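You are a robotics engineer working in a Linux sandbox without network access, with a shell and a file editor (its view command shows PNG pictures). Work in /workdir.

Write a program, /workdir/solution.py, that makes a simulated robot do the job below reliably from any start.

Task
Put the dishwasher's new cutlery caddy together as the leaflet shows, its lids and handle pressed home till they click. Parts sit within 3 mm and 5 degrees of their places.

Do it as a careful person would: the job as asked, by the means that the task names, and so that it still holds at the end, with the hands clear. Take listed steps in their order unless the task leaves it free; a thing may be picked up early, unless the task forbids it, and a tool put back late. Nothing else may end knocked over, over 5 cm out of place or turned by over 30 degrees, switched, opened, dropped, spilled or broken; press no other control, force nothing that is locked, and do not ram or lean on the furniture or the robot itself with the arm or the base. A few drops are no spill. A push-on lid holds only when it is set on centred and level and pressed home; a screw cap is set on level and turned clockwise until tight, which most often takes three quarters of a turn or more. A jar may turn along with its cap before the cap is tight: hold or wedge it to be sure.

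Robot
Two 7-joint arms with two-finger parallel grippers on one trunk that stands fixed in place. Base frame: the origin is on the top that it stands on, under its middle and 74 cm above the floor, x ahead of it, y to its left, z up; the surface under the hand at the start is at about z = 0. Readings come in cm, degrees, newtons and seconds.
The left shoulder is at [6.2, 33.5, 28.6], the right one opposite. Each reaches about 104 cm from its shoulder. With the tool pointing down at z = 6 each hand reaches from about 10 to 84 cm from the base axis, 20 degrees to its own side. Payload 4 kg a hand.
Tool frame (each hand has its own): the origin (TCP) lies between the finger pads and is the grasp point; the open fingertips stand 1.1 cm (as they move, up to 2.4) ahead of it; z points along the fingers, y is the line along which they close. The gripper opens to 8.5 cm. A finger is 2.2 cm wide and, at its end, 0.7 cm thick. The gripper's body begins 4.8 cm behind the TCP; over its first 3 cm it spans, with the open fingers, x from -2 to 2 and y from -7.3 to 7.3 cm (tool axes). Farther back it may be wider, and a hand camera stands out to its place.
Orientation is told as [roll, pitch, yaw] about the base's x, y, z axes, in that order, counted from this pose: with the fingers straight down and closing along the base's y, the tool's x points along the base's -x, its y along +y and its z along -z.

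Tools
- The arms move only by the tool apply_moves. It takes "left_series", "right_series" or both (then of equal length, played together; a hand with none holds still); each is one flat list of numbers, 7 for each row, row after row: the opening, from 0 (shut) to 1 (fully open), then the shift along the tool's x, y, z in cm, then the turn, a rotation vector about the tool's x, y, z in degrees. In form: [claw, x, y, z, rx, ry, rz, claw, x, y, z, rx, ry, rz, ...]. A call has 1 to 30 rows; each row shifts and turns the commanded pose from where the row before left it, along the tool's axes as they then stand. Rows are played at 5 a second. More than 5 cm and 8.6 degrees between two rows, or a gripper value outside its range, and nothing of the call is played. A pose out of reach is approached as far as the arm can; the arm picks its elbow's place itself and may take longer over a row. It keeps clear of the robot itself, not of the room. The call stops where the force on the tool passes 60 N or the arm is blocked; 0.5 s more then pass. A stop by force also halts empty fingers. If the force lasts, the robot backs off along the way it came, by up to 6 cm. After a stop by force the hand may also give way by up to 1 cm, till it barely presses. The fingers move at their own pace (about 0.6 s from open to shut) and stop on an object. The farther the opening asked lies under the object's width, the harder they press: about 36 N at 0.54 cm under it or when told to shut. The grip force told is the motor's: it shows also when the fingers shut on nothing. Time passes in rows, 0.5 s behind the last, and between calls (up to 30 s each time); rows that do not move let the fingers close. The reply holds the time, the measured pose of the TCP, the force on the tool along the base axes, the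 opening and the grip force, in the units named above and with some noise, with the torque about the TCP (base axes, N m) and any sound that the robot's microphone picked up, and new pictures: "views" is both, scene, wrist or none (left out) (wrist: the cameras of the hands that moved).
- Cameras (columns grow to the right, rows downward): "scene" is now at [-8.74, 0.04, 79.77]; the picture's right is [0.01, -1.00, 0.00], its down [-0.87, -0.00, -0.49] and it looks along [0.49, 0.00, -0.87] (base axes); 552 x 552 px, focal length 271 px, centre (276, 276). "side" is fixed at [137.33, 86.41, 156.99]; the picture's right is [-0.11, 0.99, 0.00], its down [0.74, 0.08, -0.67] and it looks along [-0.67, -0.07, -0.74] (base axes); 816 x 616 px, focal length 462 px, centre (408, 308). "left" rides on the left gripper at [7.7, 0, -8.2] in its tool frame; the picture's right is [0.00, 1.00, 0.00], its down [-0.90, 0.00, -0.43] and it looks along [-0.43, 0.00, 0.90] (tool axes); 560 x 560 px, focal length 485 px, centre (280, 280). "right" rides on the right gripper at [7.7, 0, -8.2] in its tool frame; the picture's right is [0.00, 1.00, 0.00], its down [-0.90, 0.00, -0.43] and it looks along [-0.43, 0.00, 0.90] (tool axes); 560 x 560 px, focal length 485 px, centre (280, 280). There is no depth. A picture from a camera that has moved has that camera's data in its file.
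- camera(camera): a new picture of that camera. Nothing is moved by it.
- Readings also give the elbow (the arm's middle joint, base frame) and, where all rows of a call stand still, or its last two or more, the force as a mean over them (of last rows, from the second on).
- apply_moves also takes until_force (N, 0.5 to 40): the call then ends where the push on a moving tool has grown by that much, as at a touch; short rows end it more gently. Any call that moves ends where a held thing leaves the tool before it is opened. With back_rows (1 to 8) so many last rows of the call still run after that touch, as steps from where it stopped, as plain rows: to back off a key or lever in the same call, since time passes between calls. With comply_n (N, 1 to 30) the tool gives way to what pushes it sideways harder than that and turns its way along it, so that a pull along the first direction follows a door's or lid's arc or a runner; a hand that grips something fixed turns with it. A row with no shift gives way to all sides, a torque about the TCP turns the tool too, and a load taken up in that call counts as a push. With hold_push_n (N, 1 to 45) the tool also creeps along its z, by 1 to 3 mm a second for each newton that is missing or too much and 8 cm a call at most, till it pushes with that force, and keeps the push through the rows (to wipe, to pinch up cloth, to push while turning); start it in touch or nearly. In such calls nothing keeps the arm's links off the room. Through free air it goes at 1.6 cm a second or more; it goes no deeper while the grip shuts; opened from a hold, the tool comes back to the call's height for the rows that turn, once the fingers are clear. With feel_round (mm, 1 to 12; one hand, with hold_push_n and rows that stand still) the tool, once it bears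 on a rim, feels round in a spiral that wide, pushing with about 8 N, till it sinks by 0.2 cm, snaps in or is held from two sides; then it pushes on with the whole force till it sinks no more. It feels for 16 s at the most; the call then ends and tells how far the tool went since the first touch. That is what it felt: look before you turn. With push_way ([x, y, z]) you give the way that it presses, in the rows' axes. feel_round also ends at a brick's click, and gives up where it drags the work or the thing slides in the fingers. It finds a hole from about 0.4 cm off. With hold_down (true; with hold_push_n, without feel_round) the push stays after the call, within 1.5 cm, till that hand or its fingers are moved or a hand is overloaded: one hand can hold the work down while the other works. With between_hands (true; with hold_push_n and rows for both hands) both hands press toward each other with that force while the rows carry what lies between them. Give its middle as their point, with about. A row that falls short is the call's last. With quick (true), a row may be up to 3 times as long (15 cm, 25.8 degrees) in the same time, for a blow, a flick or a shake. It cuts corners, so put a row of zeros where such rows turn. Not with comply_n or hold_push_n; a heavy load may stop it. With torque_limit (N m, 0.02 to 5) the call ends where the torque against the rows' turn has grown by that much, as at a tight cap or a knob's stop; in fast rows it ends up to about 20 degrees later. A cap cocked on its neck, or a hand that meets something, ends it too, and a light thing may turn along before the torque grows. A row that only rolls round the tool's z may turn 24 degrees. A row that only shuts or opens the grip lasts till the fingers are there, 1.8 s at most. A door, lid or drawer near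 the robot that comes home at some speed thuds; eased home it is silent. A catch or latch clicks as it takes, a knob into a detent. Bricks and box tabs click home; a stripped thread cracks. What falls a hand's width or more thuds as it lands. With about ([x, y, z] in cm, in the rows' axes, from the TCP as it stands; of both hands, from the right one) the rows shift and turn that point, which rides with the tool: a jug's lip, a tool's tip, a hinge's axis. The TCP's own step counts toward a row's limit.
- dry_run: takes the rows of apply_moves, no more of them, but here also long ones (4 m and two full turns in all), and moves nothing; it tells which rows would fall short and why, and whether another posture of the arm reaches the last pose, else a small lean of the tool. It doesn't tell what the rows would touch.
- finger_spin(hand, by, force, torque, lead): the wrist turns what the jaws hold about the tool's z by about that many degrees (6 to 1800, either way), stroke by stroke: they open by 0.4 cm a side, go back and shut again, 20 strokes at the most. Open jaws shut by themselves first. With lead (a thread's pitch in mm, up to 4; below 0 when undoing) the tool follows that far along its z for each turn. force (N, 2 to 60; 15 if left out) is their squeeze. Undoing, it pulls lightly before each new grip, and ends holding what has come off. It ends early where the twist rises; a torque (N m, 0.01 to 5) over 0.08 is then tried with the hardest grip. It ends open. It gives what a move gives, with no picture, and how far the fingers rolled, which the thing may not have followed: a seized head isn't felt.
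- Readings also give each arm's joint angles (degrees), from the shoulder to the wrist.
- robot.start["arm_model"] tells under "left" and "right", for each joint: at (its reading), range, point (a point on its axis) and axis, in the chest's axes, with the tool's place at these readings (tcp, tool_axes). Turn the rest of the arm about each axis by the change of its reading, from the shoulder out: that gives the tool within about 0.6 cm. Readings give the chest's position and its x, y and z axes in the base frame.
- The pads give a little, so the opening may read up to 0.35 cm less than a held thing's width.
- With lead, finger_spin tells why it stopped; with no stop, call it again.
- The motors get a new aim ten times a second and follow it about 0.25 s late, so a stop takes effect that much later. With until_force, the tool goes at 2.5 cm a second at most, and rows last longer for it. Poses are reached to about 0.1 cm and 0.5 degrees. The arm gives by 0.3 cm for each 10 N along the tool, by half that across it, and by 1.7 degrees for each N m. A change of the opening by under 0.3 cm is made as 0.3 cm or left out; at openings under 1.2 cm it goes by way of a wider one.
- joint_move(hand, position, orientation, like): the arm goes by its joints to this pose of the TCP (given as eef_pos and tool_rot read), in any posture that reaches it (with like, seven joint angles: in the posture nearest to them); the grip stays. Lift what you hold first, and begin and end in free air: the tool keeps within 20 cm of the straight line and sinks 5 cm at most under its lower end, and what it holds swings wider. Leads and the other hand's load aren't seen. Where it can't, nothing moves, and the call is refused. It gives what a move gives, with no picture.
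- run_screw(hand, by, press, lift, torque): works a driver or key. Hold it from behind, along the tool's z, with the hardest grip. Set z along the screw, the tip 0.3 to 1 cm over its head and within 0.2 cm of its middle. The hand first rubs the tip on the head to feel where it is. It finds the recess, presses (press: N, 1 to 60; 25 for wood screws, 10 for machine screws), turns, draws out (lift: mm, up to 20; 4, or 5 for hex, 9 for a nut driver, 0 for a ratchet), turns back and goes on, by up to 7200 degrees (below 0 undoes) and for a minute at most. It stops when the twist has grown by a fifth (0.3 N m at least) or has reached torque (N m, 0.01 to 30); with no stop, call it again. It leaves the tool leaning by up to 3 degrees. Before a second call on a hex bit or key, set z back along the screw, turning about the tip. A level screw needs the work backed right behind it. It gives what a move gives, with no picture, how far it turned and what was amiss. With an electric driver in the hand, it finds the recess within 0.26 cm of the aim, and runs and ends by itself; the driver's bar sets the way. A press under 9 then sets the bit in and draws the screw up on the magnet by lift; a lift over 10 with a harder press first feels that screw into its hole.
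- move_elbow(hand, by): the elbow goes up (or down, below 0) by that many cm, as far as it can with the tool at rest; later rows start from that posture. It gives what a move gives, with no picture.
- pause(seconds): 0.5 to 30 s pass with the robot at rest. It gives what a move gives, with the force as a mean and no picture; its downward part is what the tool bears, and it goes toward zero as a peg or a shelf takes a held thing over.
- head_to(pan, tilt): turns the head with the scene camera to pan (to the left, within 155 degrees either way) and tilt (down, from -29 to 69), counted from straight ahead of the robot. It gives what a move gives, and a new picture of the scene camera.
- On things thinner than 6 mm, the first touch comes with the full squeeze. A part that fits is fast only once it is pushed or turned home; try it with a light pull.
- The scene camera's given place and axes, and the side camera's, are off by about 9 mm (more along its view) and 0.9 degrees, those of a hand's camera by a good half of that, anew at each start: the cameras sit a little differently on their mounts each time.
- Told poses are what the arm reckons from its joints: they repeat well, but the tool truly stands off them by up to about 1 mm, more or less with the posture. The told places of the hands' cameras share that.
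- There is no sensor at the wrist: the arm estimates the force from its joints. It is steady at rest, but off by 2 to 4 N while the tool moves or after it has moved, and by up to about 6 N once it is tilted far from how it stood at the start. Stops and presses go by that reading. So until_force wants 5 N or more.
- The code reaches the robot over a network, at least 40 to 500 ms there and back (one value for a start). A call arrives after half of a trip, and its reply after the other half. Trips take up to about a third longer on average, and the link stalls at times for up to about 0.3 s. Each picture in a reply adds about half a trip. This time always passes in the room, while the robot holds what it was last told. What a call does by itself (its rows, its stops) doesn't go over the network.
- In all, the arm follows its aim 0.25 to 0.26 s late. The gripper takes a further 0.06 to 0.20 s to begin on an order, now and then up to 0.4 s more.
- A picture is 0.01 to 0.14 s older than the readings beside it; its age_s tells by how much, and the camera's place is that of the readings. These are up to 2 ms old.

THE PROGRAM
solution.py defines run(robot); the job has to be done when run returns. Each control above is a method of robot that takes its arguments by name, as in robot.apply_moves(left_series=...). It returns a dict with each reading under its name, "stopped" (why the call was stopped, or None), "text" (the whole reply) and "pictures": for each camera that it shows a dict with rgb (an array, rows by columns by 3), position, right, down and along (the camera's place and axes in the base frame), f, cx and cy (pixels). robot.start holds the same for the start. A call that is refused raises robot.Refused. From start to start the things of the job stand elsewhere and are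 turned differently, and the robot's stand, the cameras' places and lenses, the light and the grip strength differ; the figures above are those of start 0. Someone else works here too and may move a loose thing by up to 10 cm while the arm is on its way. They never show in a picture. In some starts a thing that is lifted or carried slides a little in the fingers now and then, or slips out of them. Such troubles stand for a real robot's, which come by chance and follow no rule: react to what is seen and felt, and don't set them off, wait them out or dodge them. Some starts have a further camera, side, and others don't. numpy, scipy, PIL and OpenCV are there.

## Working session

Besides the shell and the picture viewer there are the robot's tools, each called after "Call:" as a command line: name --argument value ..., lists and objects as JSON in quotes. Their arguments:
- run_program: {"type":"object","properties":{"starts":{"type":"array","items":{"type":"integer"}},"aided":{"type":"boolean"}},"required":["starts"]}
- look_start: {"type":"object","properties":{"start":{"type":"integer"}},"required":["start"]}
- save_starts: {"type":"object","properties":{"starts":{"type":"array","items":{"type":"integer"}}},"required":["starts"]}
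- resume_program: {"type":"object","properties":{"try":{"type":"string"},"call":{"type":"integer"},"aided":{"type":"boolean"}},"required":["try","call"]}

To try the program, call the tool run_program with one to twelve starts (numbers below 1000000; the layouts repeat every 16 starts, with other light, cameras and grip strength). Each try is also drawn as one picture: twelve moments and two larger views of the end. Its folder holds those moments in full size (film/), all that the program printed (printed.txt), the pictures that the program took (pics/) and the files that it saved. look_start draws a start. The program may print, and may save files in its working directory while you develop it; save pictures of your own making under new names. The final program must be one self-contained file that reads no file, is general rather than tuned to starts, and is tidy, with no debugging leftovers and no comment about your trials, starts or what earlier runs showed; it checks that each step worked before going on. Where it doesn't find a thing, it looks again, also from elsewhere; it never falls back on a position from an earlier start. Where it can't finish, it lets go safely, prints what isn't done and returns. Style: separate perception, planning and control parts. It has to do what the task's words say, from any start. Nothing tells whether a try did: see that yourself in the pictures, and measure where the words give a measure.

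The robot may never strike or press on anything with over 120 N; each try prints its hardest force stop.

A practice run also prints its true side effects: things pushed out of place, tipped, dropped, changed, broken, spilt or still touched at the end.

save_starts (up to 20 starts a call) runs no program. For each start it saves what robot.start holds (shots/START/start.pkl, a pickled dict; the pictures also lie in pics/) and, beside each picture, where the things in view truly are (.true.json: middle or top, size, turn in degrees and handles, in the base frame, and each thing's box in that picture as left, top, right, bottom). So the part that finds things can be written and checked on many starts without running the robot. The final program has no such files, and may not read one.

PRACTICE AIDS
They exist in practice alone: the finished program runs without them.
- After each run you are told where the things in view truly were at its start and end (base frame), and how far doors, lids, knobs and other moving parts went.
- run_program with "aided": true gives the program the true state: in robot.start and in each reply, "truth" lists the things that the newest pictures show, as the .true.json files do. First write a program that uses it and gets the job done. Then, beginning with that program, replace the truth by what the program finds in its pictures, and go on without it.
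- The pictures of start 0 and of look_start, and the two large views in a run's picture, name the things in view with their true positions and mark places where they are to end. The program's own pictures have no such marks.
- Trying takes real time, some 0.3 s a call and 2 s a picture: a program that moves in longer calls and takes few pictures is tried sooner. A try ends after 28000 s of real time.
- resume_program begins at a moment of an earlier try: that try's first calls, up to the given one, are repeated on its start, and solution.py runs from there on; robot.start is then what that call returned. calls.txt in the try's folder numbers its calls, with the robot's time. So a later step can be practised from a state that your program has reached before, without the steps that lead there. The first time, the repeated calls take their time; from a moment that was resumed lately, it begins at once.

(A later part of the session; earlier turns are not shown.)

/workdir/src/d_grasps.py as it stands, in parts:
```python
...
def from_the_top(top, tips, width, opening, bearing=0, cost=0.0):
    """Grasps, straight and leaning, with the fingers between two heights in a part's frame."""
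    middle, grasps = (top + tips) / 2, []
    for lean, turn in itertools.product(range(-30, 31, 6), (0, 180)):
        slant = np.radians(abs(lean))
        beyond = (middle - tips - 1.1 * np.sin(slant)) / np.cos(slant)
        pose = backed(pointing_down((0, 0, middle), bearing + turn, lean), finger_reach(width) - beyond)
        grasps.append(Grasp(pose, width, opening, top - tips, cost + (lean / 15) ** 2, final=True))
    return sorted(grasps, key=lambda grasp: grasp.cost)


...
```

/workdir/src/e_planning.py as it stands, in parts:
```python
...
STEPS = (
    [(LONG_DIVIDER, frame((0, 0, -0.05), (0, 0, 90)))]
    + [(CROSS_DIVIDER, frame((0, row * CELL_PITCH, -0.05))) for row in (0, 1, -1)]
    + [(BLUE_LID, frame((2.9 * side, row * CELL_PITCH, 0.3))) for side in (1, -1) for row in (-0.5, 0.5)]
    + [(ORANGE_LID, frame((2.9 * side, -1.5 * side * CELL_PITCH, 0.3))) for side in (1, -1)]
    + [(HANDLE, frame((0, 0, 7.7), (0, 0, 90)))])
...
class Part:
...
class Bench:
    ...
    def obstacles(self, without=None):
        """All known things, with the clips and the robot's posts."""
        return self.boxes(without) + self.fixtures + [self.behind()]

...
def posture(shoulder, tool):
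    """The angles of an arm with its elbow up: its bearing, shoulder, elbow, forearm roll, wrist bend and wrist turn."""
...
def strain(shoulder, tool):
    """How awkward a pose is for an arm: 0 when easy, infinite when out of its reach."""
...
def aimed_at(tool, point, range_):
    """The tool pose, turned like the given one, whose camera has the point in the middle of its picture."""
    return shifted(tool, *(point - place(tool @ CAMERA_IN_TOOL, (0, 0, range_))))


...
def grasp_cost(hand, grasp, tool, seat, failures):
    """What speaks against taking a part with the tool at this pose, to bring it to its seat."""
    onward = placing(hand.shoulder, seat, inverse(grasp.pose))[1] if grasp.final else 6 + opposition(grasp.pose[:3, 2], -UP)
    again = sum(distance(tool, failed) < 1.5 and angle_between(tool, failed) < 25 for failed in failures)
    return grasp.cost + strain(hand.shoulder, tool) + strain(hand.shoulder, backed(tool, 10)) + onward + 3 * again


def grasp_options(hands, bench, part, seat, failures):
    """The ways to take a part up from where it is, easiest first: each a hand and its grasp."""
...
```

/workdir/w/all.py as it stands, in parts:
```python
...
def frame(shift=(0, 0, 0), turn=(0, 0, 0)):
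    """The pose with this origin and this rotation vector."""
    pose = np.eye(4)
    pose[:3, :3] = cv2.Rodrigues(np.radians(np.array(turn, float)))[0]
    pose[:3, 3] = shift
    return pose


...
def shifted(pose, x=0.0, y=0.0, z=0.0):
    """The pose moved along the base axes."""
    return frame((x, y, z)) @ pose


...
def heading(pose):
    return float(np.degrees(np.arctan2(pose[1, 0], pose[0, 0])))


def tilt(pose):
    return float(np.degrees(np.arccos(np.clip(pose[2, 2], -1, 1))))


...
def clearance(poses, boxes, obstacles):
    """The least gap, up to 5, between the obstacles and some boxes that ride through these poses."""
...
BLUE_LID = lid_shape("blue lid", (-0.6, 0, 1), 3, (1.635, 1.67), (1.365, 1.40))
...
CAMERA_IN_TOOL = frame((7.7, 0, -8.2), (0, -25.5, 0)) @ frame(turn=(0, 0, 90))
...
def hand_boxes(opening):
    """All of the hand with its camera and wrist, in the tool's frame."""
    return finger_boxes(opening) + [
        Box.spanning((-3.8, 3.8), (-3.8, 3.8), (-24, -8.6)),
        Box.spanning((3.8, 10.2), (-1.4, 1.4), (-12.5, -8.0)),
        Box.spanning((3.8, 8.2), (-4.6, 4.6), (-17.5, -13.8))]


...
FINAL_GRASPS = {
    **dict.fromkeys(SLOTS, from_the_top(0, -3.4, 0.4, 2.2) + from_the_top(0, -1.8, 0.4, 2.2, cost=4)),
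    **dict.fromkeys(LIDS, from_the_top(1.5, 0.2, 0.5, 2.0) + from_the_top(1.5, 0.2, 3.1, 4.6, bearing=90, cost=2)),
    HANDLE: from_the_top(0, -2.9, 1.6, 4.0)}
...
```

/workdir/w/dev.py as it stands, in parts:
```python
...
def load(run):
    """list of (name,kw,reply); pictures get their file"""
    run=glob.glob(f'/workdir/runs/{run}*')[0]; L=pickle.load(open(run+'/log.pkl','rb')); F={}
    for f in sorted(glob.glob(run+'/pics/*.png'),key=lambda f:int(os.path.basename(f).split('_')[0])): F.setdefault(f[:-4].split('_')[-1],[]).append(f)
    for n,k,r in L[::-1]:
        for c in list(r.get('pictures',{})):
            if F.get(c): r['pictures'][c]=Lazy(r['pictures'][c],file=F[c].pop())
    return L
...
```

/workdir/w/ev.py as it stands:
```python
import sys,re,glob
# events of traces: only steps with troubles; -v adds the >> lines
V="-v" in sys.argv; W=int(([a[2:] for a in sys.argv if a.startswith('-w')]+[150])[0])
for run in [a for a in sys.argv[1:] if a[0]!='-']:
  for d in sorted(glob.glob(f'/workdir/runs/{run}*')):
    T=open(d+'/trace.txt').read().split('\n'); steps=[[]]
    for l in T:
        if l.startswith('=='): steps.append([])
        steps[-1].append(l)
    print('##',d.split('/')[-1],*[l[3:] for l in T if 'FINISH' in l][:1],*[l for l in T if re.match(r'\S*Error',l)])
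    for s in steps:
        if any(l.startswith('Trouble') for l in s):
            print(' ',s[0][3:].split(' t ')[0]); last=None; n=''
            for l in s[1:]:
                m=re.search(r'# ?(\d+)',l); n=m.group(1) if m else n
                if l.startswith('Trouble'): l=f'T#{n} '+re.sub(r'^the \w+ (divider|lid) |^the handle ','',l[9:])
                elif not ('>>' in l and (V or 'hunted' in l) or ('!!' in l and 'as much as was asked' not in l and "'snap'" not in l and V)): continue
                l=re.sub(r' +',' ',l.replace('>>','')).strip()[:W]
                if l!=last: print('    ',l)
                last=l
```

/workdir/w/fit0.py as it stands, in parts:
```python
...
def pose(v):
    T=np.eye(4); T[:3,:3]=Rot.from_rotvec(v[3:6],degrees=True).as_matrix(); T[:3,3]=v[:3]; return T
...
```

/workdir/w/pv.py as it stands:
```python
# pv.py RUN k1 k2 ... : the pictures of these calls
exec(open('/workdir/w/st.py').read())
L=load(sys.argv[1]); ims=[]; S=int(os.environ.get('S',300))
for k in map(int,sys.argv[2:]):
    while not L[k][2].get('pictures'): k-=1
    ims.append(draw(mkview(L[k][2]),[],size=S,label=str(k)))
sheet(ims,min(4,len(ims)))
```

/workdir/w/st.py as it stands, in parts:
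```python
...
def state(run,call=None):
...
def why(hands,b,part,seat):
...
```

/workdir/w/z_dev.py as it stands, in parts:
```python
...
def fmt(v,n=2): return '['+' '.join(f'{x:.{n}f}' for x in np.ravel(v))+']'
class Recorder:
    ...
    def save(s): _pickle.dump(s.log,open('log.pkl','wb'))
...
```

Call:
run_program --starts '[32,33,34,36,37,38,39,40]' --aided true

```text
start 32: the program ran to its end; ended at 696 s after 356 calls; force stops 0; side effects: none; picture: runs/034_start32/film.png
truly, at the start (base frame, cm): long divider middle [37.8, -28.0, 5.3], turned -90.0 degrees; cross divider middle [26.5, -28.8, 5.3], turned -90.0 degrees; cross divider middle [26.5, -19.3, 5.3], turned -90.0 degrees; cross divider middle [26.5, -37.8, 5.3], turned -90.0 degrees; blue grid lid middle [31.2, 39.0, 2.0], turned -116.0 degrees; blue grid lid middle [22.2, 38.3, 2.0], turned 87.0 degrees; blue grid lid middle [41.0, 34.5, 2.0], turned -90.0 degrees; blue grid lid middle [35.3, 25.0, 2.0], turned 65.0 degrees; orange grid lid middle [20.4, 9.7, 2.0], turned -73.0 degrees; orange grid lid middle [22.3, -10.5, 2.0], turned 41.0 degrees; caddy handle middle [45.0, -26.0, 5.9], turned -90.0 degrees; caddy leaflet middle [59.5, 0.0, 13.3], turned -90.0 degrees; cutlery caddy shell middle [36.0, 0.0, 5.6], turned -90.0 degrees; brown parts board middle [33.5, 0.0, 1.5], turned -90.0 degrees
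truly, at the end (base frame, cm): long divider middle [36.0, 0.1, 5.7], turned -90.0 degrees; cross divider middle [36.1, 0.1, 5.7], turned -90.0 degrees; cross divider middle [36.0, -5.8, 5.7], turned -90.0 degrees; cross divider middle [36.1, 6.0, 5.7], turned -90.0 degrees; blue grid lid middle [33.1, -2.8, 10.9], turned -90.0 degrees; blue grid lid middle [33.1, 3.1, 10.9], turned 90.0 degrees; blue grid lid middle [38.9, 3.1, 10.9], turned -90.0 degrees; blue grid lid middle [38.9, -2.8, 10.9], turned 90.0 degrees; orange grid lid middle [33.2, 9.0, 10.9], turned -90.0 degrees; orange grid lid middle [38.9, -8.7, 10.9], turned -90.0 degrees; caddy handle middle [36.0, 0.1, 12.9], turned -90.0 degrees; teal t-shirt middle [31.1, -56.7, 3.2], its own corners (two of the hem, then the upper outer ends) [[31.5, -64.6, 0.1], [30.7, -57.4, 0.1], [40.9, -51.8, 0.1], [23.4, -62.2, 0.1]], the middle of its top edge [33.3, -48.3, 0.5], 21% lying open
calls 356 real 964 cpu 106

start 33: the program ran to its end; ended at 898 s after 431 calls; force stops 0; side effects: none; picture: runs/034_start33/film.png
truly, at the start (base frame, cm): long divider middle [37.8, -28.0, 5.3], turned -90.0 degrees; cross divider middle [26.5, -28.8, 5.3], turned -90.0 degrees; cross divider middle [26.5, -19.3, 5.3], turned -90.0 degrees; cross divider middle [26.5, -37.8, 5.3], turned -90.0 degrees; blue grid lid middle [32.0, 34.5, 2.0], turned -90.0 degrees; blue grid lid middle [21.9, 37.3, 2.0], turned 178.0 degrees; blue grid lid middle [39.9, 38.5, 2.0], turned -112.0 degrees; blue grid lid middle [36.7, 25.8, 2.0], turned -98.0 degrees; orange grid lid middle [23.6, 6.6, 2.0], turned 127.0 degrees; orange grid lid middle [12.0, -10.9, 1.2], turned 132.0 degrees; caddy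 handle middle [45.0, -26.0, 5.9], turned -90.0 degrees; caddy leaflet middle [59.4, 1.0, 13.3], turned -90.0 degrees; cutlery caddy shell middle [36.0, 0.0, 5.6], turned -90.0 degrees; brown parts board middle [33.5, 0.0, 1.5], turned -90.0 degrees
truly, at the end (base frame, cm): long divider middle [36.0, 0.0, 5.7], turned -90.0 degrees; cross divider middle [35.9, 5.9, 5.7], turned -90.0 degrees; cross divider middle [36.0, 0.0, 5.7], turned -90.0 degrees; cross divider middle [36.0, -5.9, 5.7], turned -90.0 degrees; blue grid lid middle [38.9, 2.9, 10.9], turned -90.0 degrees; blue grid lid middle [33.0, -2.9, 10.9], turned 90.0 degrees; blue grid lid middle [33.1, 3.0, 10.9], turned -90.0 degrees; blue grid lid middle [38.8, -3.0, 10.9], turned -90.0 degrees; orange grid lid middle [38.8, -8.9, 10.9], turned 90.0 degrees; orange grid lid middle [33.1, 8.9, 10.9], turned -90.0 degrees; caddy handle middle [36.0, 0.0, 12.9], turned -90.0 degrees; teal t-shirt middle [31.1, -56.7, 3.2], its own corners (two of the hem, then the upper outer ends) [[31.5, -64.6, 0.1], [30.7, -57.4, 0.1], [40.9, -51.8, 0.1], [23.4, -62.2, 0.1]], the middle of its top edge [33.3, -48.3, 0.5], 21% lying open
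calls 431 real 1166 cpu 119

start 34: the program ran to its end; ended at 458 s after 240 calls; force stops 0; side effects: none; picture: runs/034_start34/film.png
truly, at the start (base frame, cm): long divider middle [37.8, -23.0, 5.3], turned -90.0 degrees; cross divider middle [26.5, -23.8, 5.3], turned -90.0 degrees; cross divider middle [26.5, -14.3, 5.3], turned -90.0 degrees; cross divider middle [26.5, -32.8, 5.3], turned -90.0 degrees; blue grid lid middle [33.0, 30.3, 2.0], turned 113.0 degrees; blue grid lid middle [41.0, 39.5, 2.0], turned -90.0 degrees; blue grid lid middle [31.7, 43.9, 2.0], turned -12.0 degrees; orange grid lid middle [22.7, 7.5, 2.0], turned -90.0 degrees; orange grid lid middle [17.1, -7.1, 1.7], turned 143.0 degrees; caddy handle middle [45.0, -21.0, 5.9], turned -90.0 degrees; cutlery caddy shell middle [36.0, 5.0, 5.6], turned -90.0 degrees; caddy leaflet middle [60.4, 6.2, 13.3], turned -90.0 degrees; brown parts board middle [33.5, 5.0, 1.5], turned -90.0 degrees
truly, at the end (base frame, cm): long divider middle [35.9, 5.0, 5.7], turned -90.0 degrees; cross divider middle [35.8, 10.9, 5.7], turned -90.0 degrees; cross divider middle [35.9, 5.0, 5.7], turned -90.0 degrees; cross divider middle [35.9, -0.9, 5.7], turned -90.0 degrees; blue grid lid middle [38.9, 2.1, 10.9], turned 90.0 degrees; blue grid lid middle [16.8, 42.6, 1.6], turned 98.0 degrees; blue grid lid middle [38.8, 8.0, 10.9], turned -90.0 degrees; blue grid lid middle [33.1, 2.0, 10.9], turned -90.0 degrees; orange grid lid middle [22.7, 7.5, 2.0], turned -90.0 degrees; orange grid lid middle [17.1, -7.1, 1.7], turned 143.0 degrees; caddy handle middle [45.0, -21.0, 5.9], turned -90.0 degrees; teal t-shirt middle [31.1, -51.7, 3.2], its own corners (two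 of the hem, then the upper outer ends) [[31.5, -59.6, 0.1], [30.7, -52.4, 0.1], [40.9, -46.8, 0.1], [23.4, -57.2, 0.1]], the middle of its top edge [33.3, -43.3, 0.5], 21% lying open
calls 240 real 590 cpu 41

start 36: the program ran to its end; ended at 645 s after 293 calls; force stops 0; side effects: none; picture: runs/034_start36/film.png
truly, at the start (base frame, cm): long divider middle [32.8, -28.0, 5.3], turned -90.0 degrees; cross divider middle [21.5, -28.8, 5.3], turned -90.0 degrees; cross divider middle [21.5, -19.3, 5.3], turned -90.0 degrees; cross divider middle [21.5, -37.8, 5.3], turned -90.0 degrees; blue grid lid middle [27.7, 40.5, 2.0], turned -156.0 degrees; blue grid lid middle [15.8, 41.8, 1.7], turned -148.0 degrees; blue grid lid middle [35.4, 31.9, 2.0], turned 7.0 degrees; blue grid lid middle [36.0, 24.0, 2.0], turned -90.0 degrees; orange grid lid middle [17.4, 5.4, 2.0], turned -88.0 degrees; orange grid lid middle [8.1, -17.0, 1.2], turned 14.0 degrees; caddy handle middle [40.0, -26.0, 5.9], turned -90.0 degrees; caddy leaflet middle [54.5, 0.0, 13.3], turned -90.0 degrees; cutlery caddy shell middle [31.0, 0.0, 5.6], turned -90.0 degrees; brown parts board middle [28.5, 0.0, 1.5], turned -90.0 degrees
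truly, at the end (base frame, cm): long divider middle [31.0, 0.0, 5.7], turned -90.0 degrees; cross divider middle [30.9, 5.9, 5.7], turned -90.0 degrees; cross divider middle [31.0, 0.0, 5.7], turned -90.0 degrees; cross divider middle [31.0, -5.9, 5.7], turned -90.0 degrees; blue grid lid middle [28.1, -3.0, 10.9], turned -90.0 degrees; blue grid lid middle [28.1, 2.9, 10.9], turned 90.0 degrees; blue grid lid middle [33.9, 2.9, 10.9], turned 90.0 degrees; blue grid lid middle [33.9, -3.0, 10.9], turned -90.0 degrees; orange grid lid middle [33.9, -8.9, 10.9], turned -90.0 degrees; orange grid lid middle [28.0, 8.8, 10.9], turned 90.0 degrees; caddy handle middle [31.0, 0.0, 12.9], turned -90.0 degrees; teal t-shirt middle [26.1, -56.7, 3.2], its own corners (two of the hem, then the upper outer ends) [[26.5, -64.6, 0.1], [25.7, -57.4, 0.1], [35.9, -51.8, 0.1], [18.4, -62.2, 0.1]], the middle of its top edge [28.3, -48.3, 0.5], 21% lying open
calls 293 real 869 cpu 46

start 37: the program ran to its end; ended at 544 s after 292 calls; force stops 0; side effects: none; picture: runs/034_start37/film.png
truly, at the start (base frame, cm): long divider middle [37.8, -23.0, 5.3], turned -90.0 degrees; cross divider middle [26.5, -23.8, 5.3], turned -90.0 degrees; cross divider middle [26.5, -14.3, 5.3], turned -90.0 degrees; cross divider middle [26.5, -32.8, 5.3], turned -90.0 degrees; blue grid lid middle [38.6, 47.2, 1.7], turned 93.0 degrees; blue grid lid middle [26.1, 46.4, 1.9], turned 22.0 degrees; blue grid lid middle [41.0, 39.5, 2.0], turned -90.0 degrees; blue grid lid middle [41.0, 29.0, 2.0], turned -90.0 degrees; orange grid lid middle [22.1, 10.4, 2.0], turned -18.0 degrees; orange grid lid middle [13.1, -11.2, 1.2], turned 111.0 degrees; caddy handle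 middle [45.0, -21.0, 5.9], turned -90.0 degrees; caddy leaflet middle [59.5, 5.0, 13.3], turned -90.0 degrees; cutlery caddy shell middle [36.0, 5.0, 5.6], turned -90.0 degrees; brown parts board middle [33.5, 5.0, 1.5], turned -90.0 degrees
truly, at the end (base frame, cm): long divider middle [35.7, 5.1, 5.7], turned -90.0 degrees; cross divider middle [35.7, 10.9, 5.7], turned -90.0 degrees; cross divider middle [35.7, 5.0, 5.7], turned -90.0 degrees; cross divider middle [35.7, -0.8, 5.7], turned -90.0 degrees; blue grid lid middle [32.8, 8.0, 10.9], turned 90.0 degrees; blue grid lid middle [32.8, 2.1, 10.9], turned -90.0 degrees; blue grid lid middle [38.6, 8.0, 10.9], turned -90.0 degrees; blue grid lid middle [38.6, 2.1, 10.9], turned -90.0 degrees; orange grid lid middle [38.6, -3.8, 10.9], turned 90.0 degrees; orange grid lid middle [32.8, 13.9, 10.9], turned -90.0 degrees; caddy handle middle [35.7, 5.0, 12.9], turned -90.0 degrees; teal t-shirt middle [31.1, -51.7, 3.2], its own corners (two of the hem, then the upper outer ends) [[31.5, -59.6, 0.1], [30.7, -52.4, 0.1], [40.9, -46.8, 0.1], [23.4, -57.2, 0.1]], the middle of its top edge [33.3, -43.3, 0.5], 21% lying open
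calls 292 real 758 cpu 44

start 38: the program ran to its end; ended at 575 s after 272 calls; force stops 0; side effects: none; picture: runs/034_start38/film.png
truly, at the start (base frame, cm): long divider middle [37.8, -38.0, 5.3], turned -90.0 degrees; cross divider middle [26.5, -38.8, 5.3], turned -90.0 degrees; cross divider middle [26.5, -29.3, 5.3], turned -90.0 degrees; cross divider middle [26.5, -47.8, 5.3], turned -90.0 degrees; blue grid lid middle [39.7, 22.3, 2.0], turned 81.0 degrees; blue grid lid middle [22.7, 31.8, 1.8], turned -45.0 degrees; blue grid lid middle [40.0, 31.6, 1.8], turned 10.0 degrees; blue grid lid middle [37.4, 13.9, 2.0], turned 165.0 degrees; orange grid lid middle [22.6, -0.7, 2.0], turned -144.0 degrees; orange grid lid middle [19.8, -19.8, 2.0], turned 148.0 degrees; caddy handle middle [45.0, -36.0, 5.9], turned -90.0 degrees; caddy leaflet middle [60.2, -12.4, 13.3], turned -90.0 degrees; cutlery caddy shell middle [36.0, -10.0, 5.6], turned -90.0 degrees; brown parts board middle [33.5, -10.0, 1.5], turned -90.0 degrees
truly, at the end (base frame, cm): long divider middle [36.1, -10.1, 5.7], turned 90.0 degrees; cross divider middle [36.0, -4.1, 5.7], turned -90.0 degrees; cross divider middle [36.0, -10.1, 5.7], turned -90.0 degrees; cross divider middle [36.1, -16.0, 5.7], turned -90.0 degrees; blue grid lid middle [38.9, -7.1, 10.9], turned 90.0 degrees; blue grid lid middle [33.1, -7.1, 10.9], turned -90.0 degrees; blue grid lid middle [33.1, -13.0, 10.9], turned -90.0 degrees; blue grid lid middle [38.9, -13.0, 10.9], turned -90.0 degrees; orange grid lid middle [33.1, -1.2, 10.9], turned 90.0 degrees; orange grid lid middle [39.0, -18.9, 10.9], turned 90.0 degrees; caddy handle middle [36.0, -10.1, 12.9],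 turned 90.0 degrees; teal t-shirt middle [31.1, -66.7, 3.2], its own corners (two of the hem, then the upper outer ends) [[31.5, -74.6, 0.1], [30.7, -67.4, 0.1], [40.9, -61.8, 0.1], [23.4, -72.2, 0.1]], the middle of its top edge [33.3, -58.3, 0.5], 21% lying open
calls 272 real 783 cpu 42

start 39: the program ran to its end; ended at 666 s after 328 calls; force stops 0; side effects: none; picture: runs/034_start39/film.png
truly, at the start (base frame, cm): long divider middle [37.8, -23.0, 5.3], turned -90.0 degrees; cross divider middle [26.5, -23.8, 5.3], turned -90.0 degrees; cross divider middle [26.5, -14.3, 5.3], turned -90.0 degrees; cross divider middle [26.5, -32.8, 5.3], turned -90.0 degrees; blue grid lid middle [32.0, 39.5, 2.0], turned -90.0 degrees; blue grid lid middle [21.9, 44.8, 2.0], turned -40.0 degrees; blue grid lid middle [40.9, 41.7, 2.0], turned 45.0 degrees; blue grid lid middle [37.9, 28.8, 2.0], turned -132.0 degrees; orange grid lid middle [21.3, 10.4, 2.0], turned 148.0 degrees; orange grid lid middle [24.9, -8.5, 2.0], turned 161.0 degrees; caddy handle middle [45.0, -21.0, 5.9], turned -90.0 degrees; caddy leaflet middle [59.5, 5.0, 13.3], turned -90.0 degrees; cutlery caddy shell middle [36.0, 5.0, 5.6], turned -90.0 degrees; brown parts board middle [33.5, 5.0, 1.5], turned -90.0 degrees
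truly, at the end (base frame, cm): long divider middle [35.8, 4.9, 5.7], turned -90.0 degrees; cross divider middle [35.8, 10.8, 5.7], turned -90.0 degrees; cross divider middle [35.8, 4.9, 5.7], turned -90.0 degrees; cross divider middle [35.8, -1.0, 5.7], turned -90.0 degrees; blue grid lid middle [38.7, 7.8, 10.9], turned -90.0 degrees; blue grid lid middle [32.9, 7.8, 10.9], turned -90.0 degrees; blue grid lid middle [32.9, 1.9, 10.9], turned 90.0 degrees; blue grid lid middle [38.7, 1.9, 10.9], turned -90.0 degrees; orange grid lid middle [32.9, 13.7, 10.9], turned -90.0 degrees; orange grid lid middle [38.7, -4.0, 10.9], turned -90.0 degrees; caddy handle middle [35.8, 4.9, 12.9], turned -90.0 degrees; teal t-shirt middle [31.1, -51.7, 3.2], its own corners (two of the hem, then the upper outer ends) [[31.5, -59.6, 0.1], [30.7, -52.4, 0.1], [40.9, -46.8, 0.1], [23.4, -57.2, 0.1]], the middle of its top edge [33.3, -43.3, 0.5], 21% lying open
calls 328 real 898 cpu 49

start 40: the program ran to its end; ended at 628 s after 303 calls; force stops 0; side effects: none; picture: runs/034_start40/film.png
truly, at the start (base frame, cm): long divider middle [37.8, -28.0, 5.3], turned -90.0 degrees; cross divider middle [26.5, -28.8, 5.3], turned -90.0 degrees; cross divider middle [26.5, -19.3, 5.3], turned -90.0 degrees; cross divider middle [26.5, -37.8, 5.3], turned -90.0 degrees; blue grid lid middle [31.8, 38.6, 2.0], turned -78.0 degrees; blue grid lid middle [20.1, 36.4, 2.0], turned 6.0 degrees; blue grid lid middle [40.2, 37.6, 2.0], turned -170.0 degrees; blue grid lid middle [35.0, 20.9, 2.0], turned -117.0 degrees; orange grid lid middle [22.7, 2.5, 2.0], turned -90.0 degrees; orange grid lid middle [25.4, -11.8, 2.0], turned 81.0 degrees; caddy handle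 middle [45.0, -26.0, 5.9], turned -90.0 degrees; cutlery caddy shell middle [36.0, 0.0, 5.6], turned -90.0 degrees; caddy leaflet middle [60.1, 8.1, 13.3], turned -90.0 degrees; brown parts board middle [33.5, 0.0, 1.5], turned -90.0 degrees
truly, at the end (base frame, cm): long divider middle [35.7, 0.0, 5.7], turned -90.0 degrees; cross divider middle [35.7, 5.9, 5.7], turned -90.0 degrees; cross divider middle [35.7, 0.0, 5.7], turned -90.0 degrees; cross divider middle [35.7, -6.0, 5.7], turned -90.0 degrees; blue grid lid middle [32.9, 2.9, 10.9], turned -90.0 degrees; blue grid lid middle [32.9, -3.0, 10.9], turned -90.0 degrees; blue grid lid middle [38.7, 2.9, 10.9], turned -90.0 degrees; blue grid lid middle [38.7, -3.0, 10.9], turned -90.0 degrees; orange grid lid middle [32.8, 8.8, 10.9], turned 90.0 degrees; orange grid lid middle [38.7, -8.9, 10.9], turned 90.0 degrees; caddy handle middle [35.8, -0.1, 12.9], turned -90.0 degrees; teal t-shirt middle [31.1, -56.7, 3.2], its own corners (two of the hem, then the upper outer ends) [[31.5, -64.6, 0.1], [30.7, -57.4, 0.1], [40.9, -51.8, 0.1], [23.4, -62.2, 0.1]], the middle of its top edge [33.3, -48.3, 0.5], 21% lying open
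calls 303 real 861 cpu 42
```

```bash
cd /workdir; python3 w/ev.py 034 -v -w170; grep -n "survey" runs/034_start34/trace.txt | cut -c1-400; tail -20 runs/034_start34/trace.txt | cut -c1-200
```

```text
## 034_start32 FINISH 11 of 11
  cross divider [0.00 0.00 -0.05] # 63
     T#68 is not where it was
     #81 locate[hunt] of 692 none
     #91 locate[hunt] of 682 none
     #101 locate[hunt] of 665 none
     #111 locate[hunt] of 479 none
     #121 locate[hunt] of 1025 0.55/602 mid[26.50 -19.21 5.55] h0 t3 | true [26.5, -19.3, 5.3] yaw -90.0 tilt 2
     #131 locate[study] of 1344 0.64/1207 mid[26.49 -19.24 5.35] h0 t2 | true [26.5, -19.3, 5.3] yaw -90.0 tilt 2
     hunted # 131 fallen mid[26.49 -19.24 5.35] h0 t2 | true [26.5, -19.3, 5.3] yaw -90.0 tilt 2
## 034_start33 FINISH 11 of 11
  cross divider [0.00 0.00 -0.05] # 70
     T#75 is not where it was
     #88 locate[hunt] of 1041 none
     #98 locate[hunt] of 378 none
     #108 locate[hunt] of 589 none
     #118 locate[hunt] of 774 none
     hunted # 122 upright mid[45.97 0.83 5.35] h-90 t0 | true [26.5, -19.3, 5.3] yaw -90.0 tilt 2
     T#124 is not where it was
     #137 locate[hunt] of 653 none
     #147 locate[hunt] of 332 none
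     #157 locate[hunt] of 788 none
     #167 locate[hunt] of 982 none
     #179 locate[hunt] of 213 none
     #189 locate[hunt] of 200 none
     hunted # 193 upright mid[26.54 -37.77 5.35] h0 t2 | true [26.5, -37.8, 5.3] yaw -90.0 tilt 2
## 034_start34 FINISH 7 of 11
  blue lid [-2.90 2.95 0.30] # 203
     T#203 no blue lid is in reach
     T#207 no blue lid is in reach
     T#210 no blue lid is in reach
     T#213 no blue lid is in reach
     T#216 no blue lid is in reach
     T#219 no blue lid is in reach
     T#222 no blue lid is in reach
     T#225 no blue lid is in reach
     T#228 no blue lid is in reach
     T#231 no blue lid is in reach
     T#234 no blue lid is in reach
     T#237 no blue lid is in reach
## 034_start36 FINISH 11 of 11
## 034_start37 FINISH 11 of 11
  blue lid [2.90 -2.95 0.30] # 126
     T#133 has moved
     hunted # 139 upright mid[31.96 27.93 1.81] h-9 t0 | true [32.0, 27.8, 2.0] yaw -99.0 tilt 0
## 034_start38 FINISH 11 of 11
## 034_start39 FINISH 11 of 11
  orange lid [2.90 -8.85 0.30] # 221
     !! 233 475.9 stopped in row 1 (right hand): the held thing left the tool; the commanded pose is now the measured one {}
     T#231 slipped out of the fingers
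     hunted # 238 upright mid[24.90 -8.45 1.88] h71 t4 | true [25.0, -8.5, 2.0] yaw 161.0 tilt 0
     T#242 has moved
     hunted # 250 upright mid[25.54 -5.39 1.90] h70 t1 | true [25.6, -5.4, 2.0] yaw 160.0 tilt 0
## 034_start40 FINISH 11 of 11
32:   survey # 49 [('cro', '[27 -14 10]'), ('ora', '[23 7 1]'), ('ora', '[17 -7 1]'), ('blu', '[33 30 2]'), ('blu', '[32 44 2]'), ('blu', '[41 39 2]'), ('blu', '[17 43 1]'), ('lon', '[38 -23 10]'), ('cro', '[26 -33 10]'), ('cro', '[26 -24 10]'), ('han', '[45 -21 11]')]
   -- work # 225
Trouble: no blue lid is in reach
   -- review # 225
      #228 refine shell 0.96/357 at[35.93 5.02 10.28] h0.5 t0.0
   -- work # 228
Trouble: no blue lid is in reach
   -- review # 228
      #231 refine shell 0.97/357 at[35.93 5.02 10.28] h0.5 t0.0
   -- work # 231
Trouble: no blue lid is in reach
   -- review # 231
      #234 refine shell 0.97/357 at[35.93 5.02 10.28] h0.5 t0.0
   -- work # 234
Trouble: no blue lid is in reach
   -- review # 234
      #237 refine shell 0.96/357 at[35.93 5.02 10.28] h0.5 t0.0
   -- work # 237
Trouble: no blue lid is in reach
Not fitted: blue lid, orange lid, orange lid, handle
== FINISH 7 of 11
```

```bash
cd /workdir && export OMP_NUM_THREADS=1; grep -n "refine cross" runs/034_start3[23]/trace.txt | cut -c1-150 | head -40; S=400 python3 w/pv.py 034_start32 68; cp w/a.png w/b1.png;  S=400 python3 w/pv.py 034_start33 75 120 122; python3 -c "
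from PIL import Image
a=Image.open('w/b1.png');b=Image.open('w/a.png');c=Image.new('RGB',(1600,400));c.paste(a.crop((0,0,400,400)),(0,0));c.paste(b,(400,0));c.save('w/a.png')"; cat > /tmp/t.py <<'EOF'
exec(open('/workdir/w/st.py').read())
L,hands,b,st=state('034_start34',203)
seat=b.shell.pose@STEPS[7][1]
for p in b.loose:
    if p.shape is BLUE_LID:
        print(fmt(p.pose[:3,3]),heading(p.pose),tilt(p.pose),fmt(p.pose[:3,2])); why(hands,b,p,seat)
        for g in FINAL_GRASPS[BLUE_LID]:
            T=p.pose@g.entry
            print(g.width,fmt(T[:3,2],1),[ (fmt(posture(h.shoulder,T),0),'%.1f'%grasp_cost(h,g,T,seat,[])) for h in hands],'%.1f'%clearance([shifted(T,z=z) for z in range(0,15,2)],hand_boxes(g.opening),b.obstacles(without=p)))
EOF
python3 /tmp/t.py | awk 'NR<10 || NR%3==0'
```

```text
runs/034_start32/trace.txt:14:      #31 refine cross divider 0.69/96 at[25.92 -16.84 9.90] h0.2 t0.2
runs/034_start32/trace.txt:15:      #33 refine cross divider 0.58/118 at[45.04 5.40 9.90] h-89.7 t0.4
runs/034_start32/trace.txt:24:      #39 refine cross divider 0.83/116 at[26.54 -19.14 9.90] h0.1 t1.7
runs/034_start32/trace.txt:25:      #39 refine cross divider 0.96/118 at[26.54 -28.64 9.90] h0.0 t1.9
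runs/034_start32/trace.txt:26:      #39 refine cross divider 0.94/118 at[26.55 -37.66 9.90] h0.0 t1.9
runs/034_start32/trace.txt:55:      #68 refine cross divider 0.42/118 at[45.95 3.76 9.90] h-89.8 t0.5
runs/034_start32/trace.txt:68:      #136 refine cross divider 0.91/118 at[26.52 -28.69 9.90] h0.0 t2.0
runs/034_start32/trace.txt:91:      #156 refine cross divider 0.93/118 at[26.53 -37.66 9.90] h0.1 t2.0
runs/034_start33/trace.txt:18:      #35 refine cross divider 0.70/112 at[45.99 0.95 9.90] h-90.0 t0.7
runs/034_start33/trace.txt:19:      #37 refine cross divider 0.49/118 at[45.50 0.02 9.90] h-90.0 t0.4
runs/034_start33/trace.txt:20:      #39 refine cross divider 0.59/118 at[45.20 5.81 9.90] h-90.0 t1.0
runs/034_start33/trace.txt:29:      #45 refine cross divider 0.99/118 at[26.46 -19.11 9.90] h0.0 t1.7
runs/034_start33/trace.txt:30:      #45 refine cross divider 0.97/118 at[26.47 -28.63 9.90] h0.0 t1.8
runs/034_start33/trace.txt:31:      #45 refine cross divider 0.95/118 at[26.49 -37.65 9.90] h0.0 t1.8
runs/034_start33/trace.txt:60:      #75 refine cross divider 0.32/118 at[47.06 3.98 9.90] h-90.0 t0.1
runs/034_start33/trace.txt:69:      #120 refine cross divider 0.68/109 at[45.97 0.83 9.90] h-90.0 t0.0
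runs/034_start33/trace.txt:70:      #122 refine cross divider 0.55/118 at[45.32 -0.01 9.90] h-89.9 t0.8
runs/034_start33/trace.txt:73:      #124 refine cross divider 0.33/118 at[47.05 1.07 9.90] h-89.9 t0.1
runs/034_start33/trace.txt:82:      #169 refine cross divider 0.68/109 at[45.98 0.84 9.90] h-90.0 t0.0
runs/034_start33/trace.txt:83:      #171 refine cross divider 0.54/118 at[45.27 1.34 9.90] h-89.9 t0.8
runs/034_start33/trace.txt:86:      #193 refine cross divider 0.95/118 at[26.54 -37.62 9.90] h0.0 t1.9
runs/034_start33/trace.txt:90:      #196 refine cross divider 0.86/118 at[26.45 -19.16 9.91] h0.0 t0.2
runs/034_start33/trace.txt:113:      #216 refine cross divider 0.86/118 at[26.47 -28.66 9.90] h-0.1 t0.4
runs/034_start33/trace.txt:136:      #238 refine cross divider 0.93/118 at[26.48 -37.65 9.90] h-0.0 t1.9
[16.80 42.61 1.05] 8.076657179013392 9.315769147586872 [-0.16 -0.00 0.99]
{'strain': 40, 'obst': 4}
  -1.63 [-0.0 -0.4 2.6] [0.0 0.2 -1.0] w3.1 d1.3 sk0 cost 2.6 True
  -2.16 [-0.0 -0.6 2.7] [0.0 0.3 -1.0] w3.1 d1.3 sk0 cost 3.4 True
  -2.54 [-0.0 -1.1 2.7] [0.0 0.5 -0.9] w3.1 d1.3 sk0 cost 6.0 True
  -2.59 [-0.0 -0.8 2.7] [0.0 0.4 -0.9] w3.1 d1.3 sk0 cost 4.6 True
0.5 [0.2 0.0 -1.0] [('[59 39 172 -167 37 -51]', 'inf'), ('[86 86 0 -9 93 -78]', 'inf')] -0.3
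0.5 [0.2 0.0 -1.0] [('[59 39 172 -167 37 129]', 'inf'), ('[86 86 0 -9 93 102]', 'inf')] -1.7
0.5 [0.1 -0.0 -1.0] [('[47 30 165 -170 17 -39]', 'inf'), ('[84 85 0 -3 95 -76]', 'inf')] 1.0
0.5 [0.1 -0.0 -1.0] [('[47 30 165 -170 17 141]', 'inf'), ('[84 85 0 -3 95 104]', 'inf')] -1.4
0.5 [0.4 0.0 -0.9] [('[98 64 180 -156 64 -90]', 'inf'), ('[91 87 0 -21 92 -83]', 'inf')] -1.0
0.5 [0.5 0.0 -0.9] [('[120 73 180 -152 64 68]', 'inf'), ('[94 88 0 -27 91 95]', 'inf')] -2.4
0.5 [-0.2 -0.1 -1.0] [('[30 29 148 15 17 -22]', 'inf'), ('[76 86 0 14 100 -69]', 'inf')] 5.0
0.5 [-0.2 -0.1 -1.0] [('[30 29 148 15 17 158]', 'inf'), ('[76 86 0 14 100 111]', 'inf')] 1.9
0.5 [0.6 0.1 -0.8] [('[147 70 171 -137 36 -138]', 'inf'), ('[98 91 0 -39 91 -90]', 'inf')] -2.3
3.1 [0.2 0.0 -1.0] [('[59 41 172 -167 38 -141]', 'inf'), ('[86 86 0 -9 93 -168]', 'inf')] -1.3
3.1 [0.1 0.1 -1.0] [('[44 56 180 -178 67 55]', 'inf'), ('[86 80 13 -8 80 13]', 'inf')] -1.6
3.1 [0.1 0.2 -1.0] [('[19 53 180 170 65 -100]', 'inf'), ('[85 70 37 -7 60 -166]', 'inf')] -1.6
3.1 [0.2 -0.3 -0.9] [('[77 33 153 -60 17 19]', 'inf'), ('[87 87 0 -13 110 9]', 'inf')] 2.7
3.1 [0.2 -0.3 -0.9] [('[77 33 153 -60 17 -161]', 'inf'), ('[87 87 0 -13 110 -171]', 'inf')] 0.5
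3.1 [0.1 0.4 -0.9] [('[-29 69 180 154 64 129]', 'inf'), ('[83 61 62 -5 33 17]', '4.6')] -2.6
3.1 [0.1 0.5 -0.9] [('[-41 64 174 145 46 -38]', 'inf'), ('[82 59 71 -1 20 -162]', 'inf')] -2.5
```

View /workdir/w/a.png

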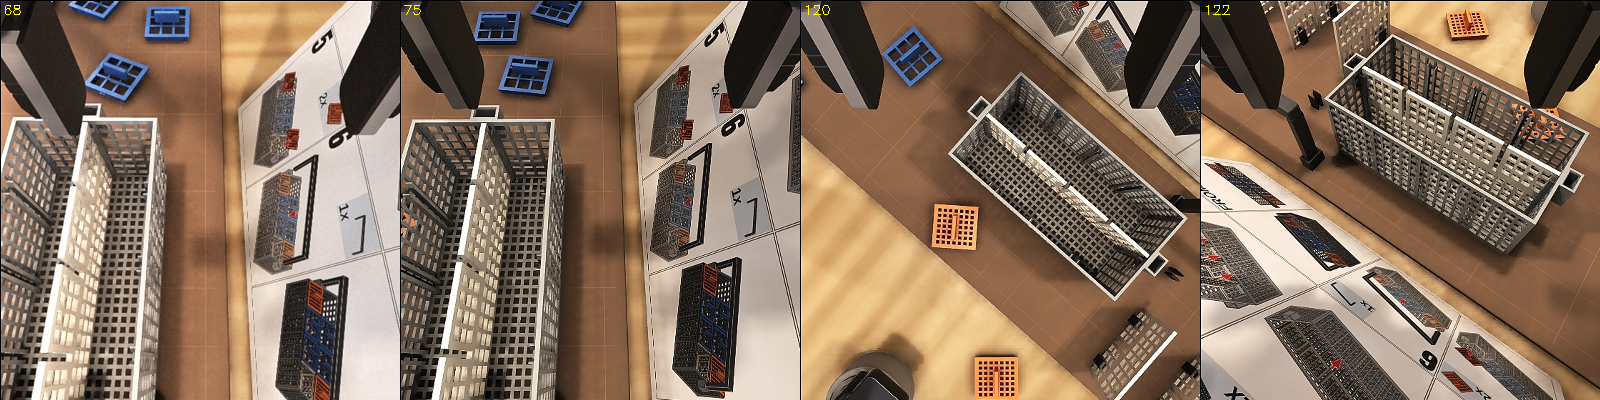

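```bash
cd /workdir && export OMP_NUM_THREADS=1; cat > /tmp/t0.py <<'EOF'
import json,glob,numpy as np
P=[]
for s in range(16):
    f=glob.glob(f'/workdir/shots/{s}/pics/*scene.true.json')
    T=[t for ff in glob.glob(f'/workdir/shots/{s}/pics/*.true.json') for t in (lambda j:j if isinstance(j,list) else j.get('things',j))(json.load(open(ff)))]
    S={}
    for t in T:
        if 'lid' in t['name']: S[tuple(np.round(t['centre'][:2]))]=t
    for t in S.values():
        c=np.array(t['centre'][:2]); r=min(np.linalg.norm(c-(6.2,33.5)),np.linalg.norm(c-(6.2,-33.5)),np.linalg.norm(c))
        if r<17: print(s,t['name'][:4],t['centre'],t['yaw'],t['tilt'],'r %.1f'%r)
EOF
python3 /tmp/t0.py; cat > w/t15.py <<'EOF'
exec(open('/workdir/w/st.py').read())
L,hands,b,st=state('034_start34',203)
b.loose=[]; seat=b.shell.pose@STEPS[7][1]
fall='f' in sys.argv
for y in range(52,-32,-4):
    row=''
    for x in range(8,26,3):
        r=min(np.hypot(x-6.2,abs(y)-33.5),np.hypot(x,y))
        if r<10.5: row+='  --  '; continue
        n=0;N=0
        for yaw in range(0,180,20):
            for tip in ((0,0,0),(0,-12,0)):
                p=Part(BLUE_LID,frame((x,y,1.1),tip)@frame(turn=(0,0,yaw)),not fall); N+=1
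                n+=next(grasp_options(hands,b,p,seat,[]),None) is not None
        row+=' %2d/%d'%(n,N)
    if '--' in row or row.count('18/18')<6: print(y,row)
EOF
python3 w/t15.py
```

```text
0 blue [22.2, 38.3, 2.0] 87.0 0 r 16.7
1 blue [21.9, 37.3, 2.0] 178.0 0 r 16.2
1 oran [12.0, -10.9, 1.2] 132.0 0 r 16.2
2 blue [16.8, 42.6, 1.6] 98.0 9 r 14.0
3 blue [17.1, 30.7, 1.6] -5.0 9 r 11.3
3 oran [17.6, -22.4, 1.7] 116.0 10 r 15.9
4 blue [15.8, 41.8, 1.7] -148.0 10 r 12.7
4 oran [8.1, -17.0, 1.2] 14.0 0 r 16.6
6 blue [22.7, 31.8, 1.8] -45.0 11 r 16.6
8 blue [20.1, 36.4, 2.0] 6.0 0 r 14.2
9 blue [18.6, 38.0, 1.9] 82.0 15 r 13.2
10 blue [23.1, 31.8, 1.8] -69.0 12 r 17.0
11 blue [17.5, 30.4, 1.7] 17.0 8 r 11.7
12 blue [19.1, 37.7, 2.0] -80.0 0 r 13.6
13 blue [18.2, 30.0, 1.6] -107.0 9 r 12.5
13 oran [12.9, -22.0, 1.2] -22.0 0 r 13.3
15 blue [16.8, 41.8, 1.6] 121.0 10 r 13.5
48  17/18 18/18 18/18 18/18 18/18 18/18
44  12/18 16/18 16/18 18/18 18/18 18/18
40   --    --    --   12/18 15/18 18/18
36   --    --    --   13/18 17/18 18/18
32   --    --    --   18/18 18/18 18/18
28   --    --    --   18/18 18/18 18/18
24   --   17/18 18/18 18/18 18/18 18/18
4   --   18/18 18/18 18/18 18/18 18/18
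0   --   18/18 18/18 18/18 18/18 18/18
-4   --   18/18 18/18 18/18 18/18 18/18
-12  18/18 18/18 18/18 18/18 18/18 13/18
-16  18/18 18/18 18/18 18/18 18/18 11/18
-24   --   17/18 18/18 18/18 18/18 18/18
-28   --    --    --   18/18 18/18 18/18
```

```bash
cd /workdir && export OMP_NUM_THREADS=1; sed -i 's/for y in range(52,-32,-4)/for y in range(48,28,-2)/; s/for x in range(8,26,3)/for x in range(9,24,2)/; s/row.count(.18\/18.)<6/True/' w/t15.py; (python3 w/t15.py f > /tmp/f.txt &) ; sed 's/range(-30, 31, 6)/range(-42, 43, 6)/' -i src/d_grasps.py; sleep 3; python3 w/t15.py; sleep 100; cat /tmp/f.txt
```

```text
48  18/18 18/18 18/18 18/18 18/18 18/18 18/18 18/18
46  18/18 18/18 18/18 18/18 18/18 18/18 18/18 18/18
44  18/18 18/18 18/18 18/18 18/18 18/18 18/18 18/18
42   --    --   18/18 18/18 18/18 18/18 18/18 18/18
40   --    --    --   18/18 18/18 18/18 18/18 18/18
38   --    --    --    --   18/18 18/18 18/18 18/18
36   --    --    --    --   18/18 18/18 18/18 18/18
34   --    --    --    --   18/18 18/18 18/18 18/18
32   --    --    --    --   18/18 18/18 18/18 18/18
30   --    --    --    --   18/18 18/18 18/18 18/18
48  18/18 18/18 18/18 18/18 18/18 18/18 18/18 18/18
46  18/18 18/18 18/18 18/18 18/18 18/18 18/18 18/18
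44  18/18 18/18 18/18 18/18 18/18 18/18 18/18 18/18
42   --    --   18/18 18/18 18/18 18/18 18/18 18/18
40   --    --    --   18/18 18/18 18/18 18/18 18/18
38   --    --    --    --   18/18 18/18 18/18 18/18
36   --    --    --    --   18/18 18/18 18/18 18/18
34   --    --    --    --   18/18 18/18 18/18 18/18
32   --    --    --    --   18/18 18/18 18/18 18/18
30   --    --    --    --   18/18 18/18 18/18 18/18
```

```bash
cd /workdir && export OMP_NUM_THREADS=1; cat > w/t16.py <<'EOF'
exec(open('/workdir/w/st.py').read())
L,hands,b,st=state('034_start34',203)
b.loose=[]; seat=b.shell.pose@STEPS[7][1]
def desc(p):
    out=''
    for h,g in list(itertools.islice(grasp_options(hands,b,p,seat,[]),3)):
        T=p.pose@g.pose; cam=(g.pose@CAMERA_IN_TOOL)[2,2]; V=aimed_at(T,p.pose[:3,3],23)
        out+=f' | {h.side[0]} w{g.width} lean{np.degrees(np.arcsin(-g.pose[2,0])):.0f} obl{np.degrees(np.arccos(-cam)):.0f} c{grasp_cost(h,g,T,seat,[]):.1f} v{strain(h.shoulder,V):.1f}'
    return out
for x,y,yaw,t in ((16.8,42.6,98,9),(17.1,30.7,-5,9),(15.8,41.8,-148,10),(20.1,36.4,6,0),(18.6,38,82,15),(17.5,30.4,17,8),(19.1,37.7,-80,0),(18.2,30,-107,9),(12.9,-22,-22,0),(16.8,41.8,121,10)):
    p=Part(BLUE_LID,frame((x,y,1.1),(0,-t,0))@frame(turn=(0,0,yaw-90))); print(x,y,yaw,desc(p))
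for yaw in range(0,180,20):
    p=Part(BLUE_LID,frame((15,40,1.1),(0,-10,0))@frame(turn=(0,0,yaw))); print(yaw,desc(p))
EOF
python3 w/t16.py
```

```text
16.8 42.6 98  | l w0.5 lean36 obl62 c6.1 v0.0 | l w0.5 lean42 obl68 c7.8 v0.0 | l w3.1 lean36 obl62 c8.0 v0.0
17.1 30.7 -5  | r w3.1 lean6 obl32 c2.2 v0.0 | r w3.1 lean12 obl37 c2.7 v0.0 | r w3.1 lean18 obl44 c3.5 v0.1
15.8 41.8 -148  | l w3.1 lean36 obl62 c8.1 v0.0 | l w0.5 lean42 obl68 c8.2 v0.0 | l w3.1 lean42 obl68 c9.8 v0.0
20.1 36.4 6  | r w0.5 lean-12 obl13 c0.7 v0.0 | r w0.5 lean-6 obl20 c0.7 v1.6 | r w0.5 lean-18 obl8 c1.5 v0.0
18.6 38 82  | l w0.5 lean42 obl68 c8.3 v0.0 | l w3.1 lean42 obl68 c10.2 v0.0
17.5 30.4 17  | r w3.1 lean6 obl32 c2.3 v0.3 | r w3.1 lean12 obl37 c3.4 v1.6 | l w0.5 lean42 obl68 c8.1 v0.0
19.1 37.7 -80  | l w0.5 lean24 obl50 c3.1 v0.0 | l w0.5 lean30 obl55 c4.0 v0.0 | l w0.5 lean36 obl62 c5.8 v0.0
18.2 30 -107  | r w0.5 lean6 obl32 c0.3 v0.0 | r w0.5 lean12 obl37 c0.7 v0.0 | r w0.5 lean18 obl44 c1.5 v0.0
12.9 -22 -22  | r w0.5 lean24 obl50 c3.2 v0.0 | r w0.5 lean30 obl55 c4.1 v0.0 | l w0.5 lean6 obl32 c2.2 v1.0
16.8 41.8 121  | l w0.5 lean30 obl55 c4.9 v0.0 | l w0.5 lean36 obl62 c5.9 v0.0 | l w0.5 lean42 obl68 c7.8 v0.0
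0  | l w0.5 lean42 obl68 c8.4 v0.0 | l w3.1 lean36 obl62 c8.6 v0.0 | l w3.1 lean42 obl68 c10.0 v0.0
20  | l w0.5 lean36 obl62 c6.7 v0.0 | l w0.5 lean42 obl68 c8.0 v0.0 | l w3.1 lean42 obl68 c10.3 v0.0
40  | l w0.5 lean36 obl62 c6.4 v0.0 | l w0.5 lean42 obl68 c7.9 v0.0
60  | l w0.5 lean36 obl62 c6.3 v0.0 | l w0.5 lean42 obl68 c7.9 v0.0 | r w3.1 lean30 obl55 c6.2 v0.0
80  | l w0.5 lean36 obl62 c6.5 v0.0 | l w0.5 lean42 obl68 c7.9 v0.0 | l w3.1 lean42 obl68 c10.7 v0.0
100  | l w0.5 lean42 obl68 c8.1 v0.0 | l w3.1 lean42 obl68 c10.2 v0.0
120  | l w0.5 lean42 obl68 c8.5 v0.0 | l w3.1 lean36 obl62 c8.5 v0.0 | l w3.1 lean42 obl68 c10.0 v0.0
140  | l w3.1 lean36 obl62 c8.4 v0.0 | r w0.5 lean36 obl62 c5.9 v0.0 | l w3.1 lean42 obl68 c9.9 v0.0
160  | l w3.1 lean36 obl62 c8.4 v0.0 | r w0.5 lean24 obl50 c6.5 v1.9 | l w3.1 lean42 obl68 c9.9 v0.0
```

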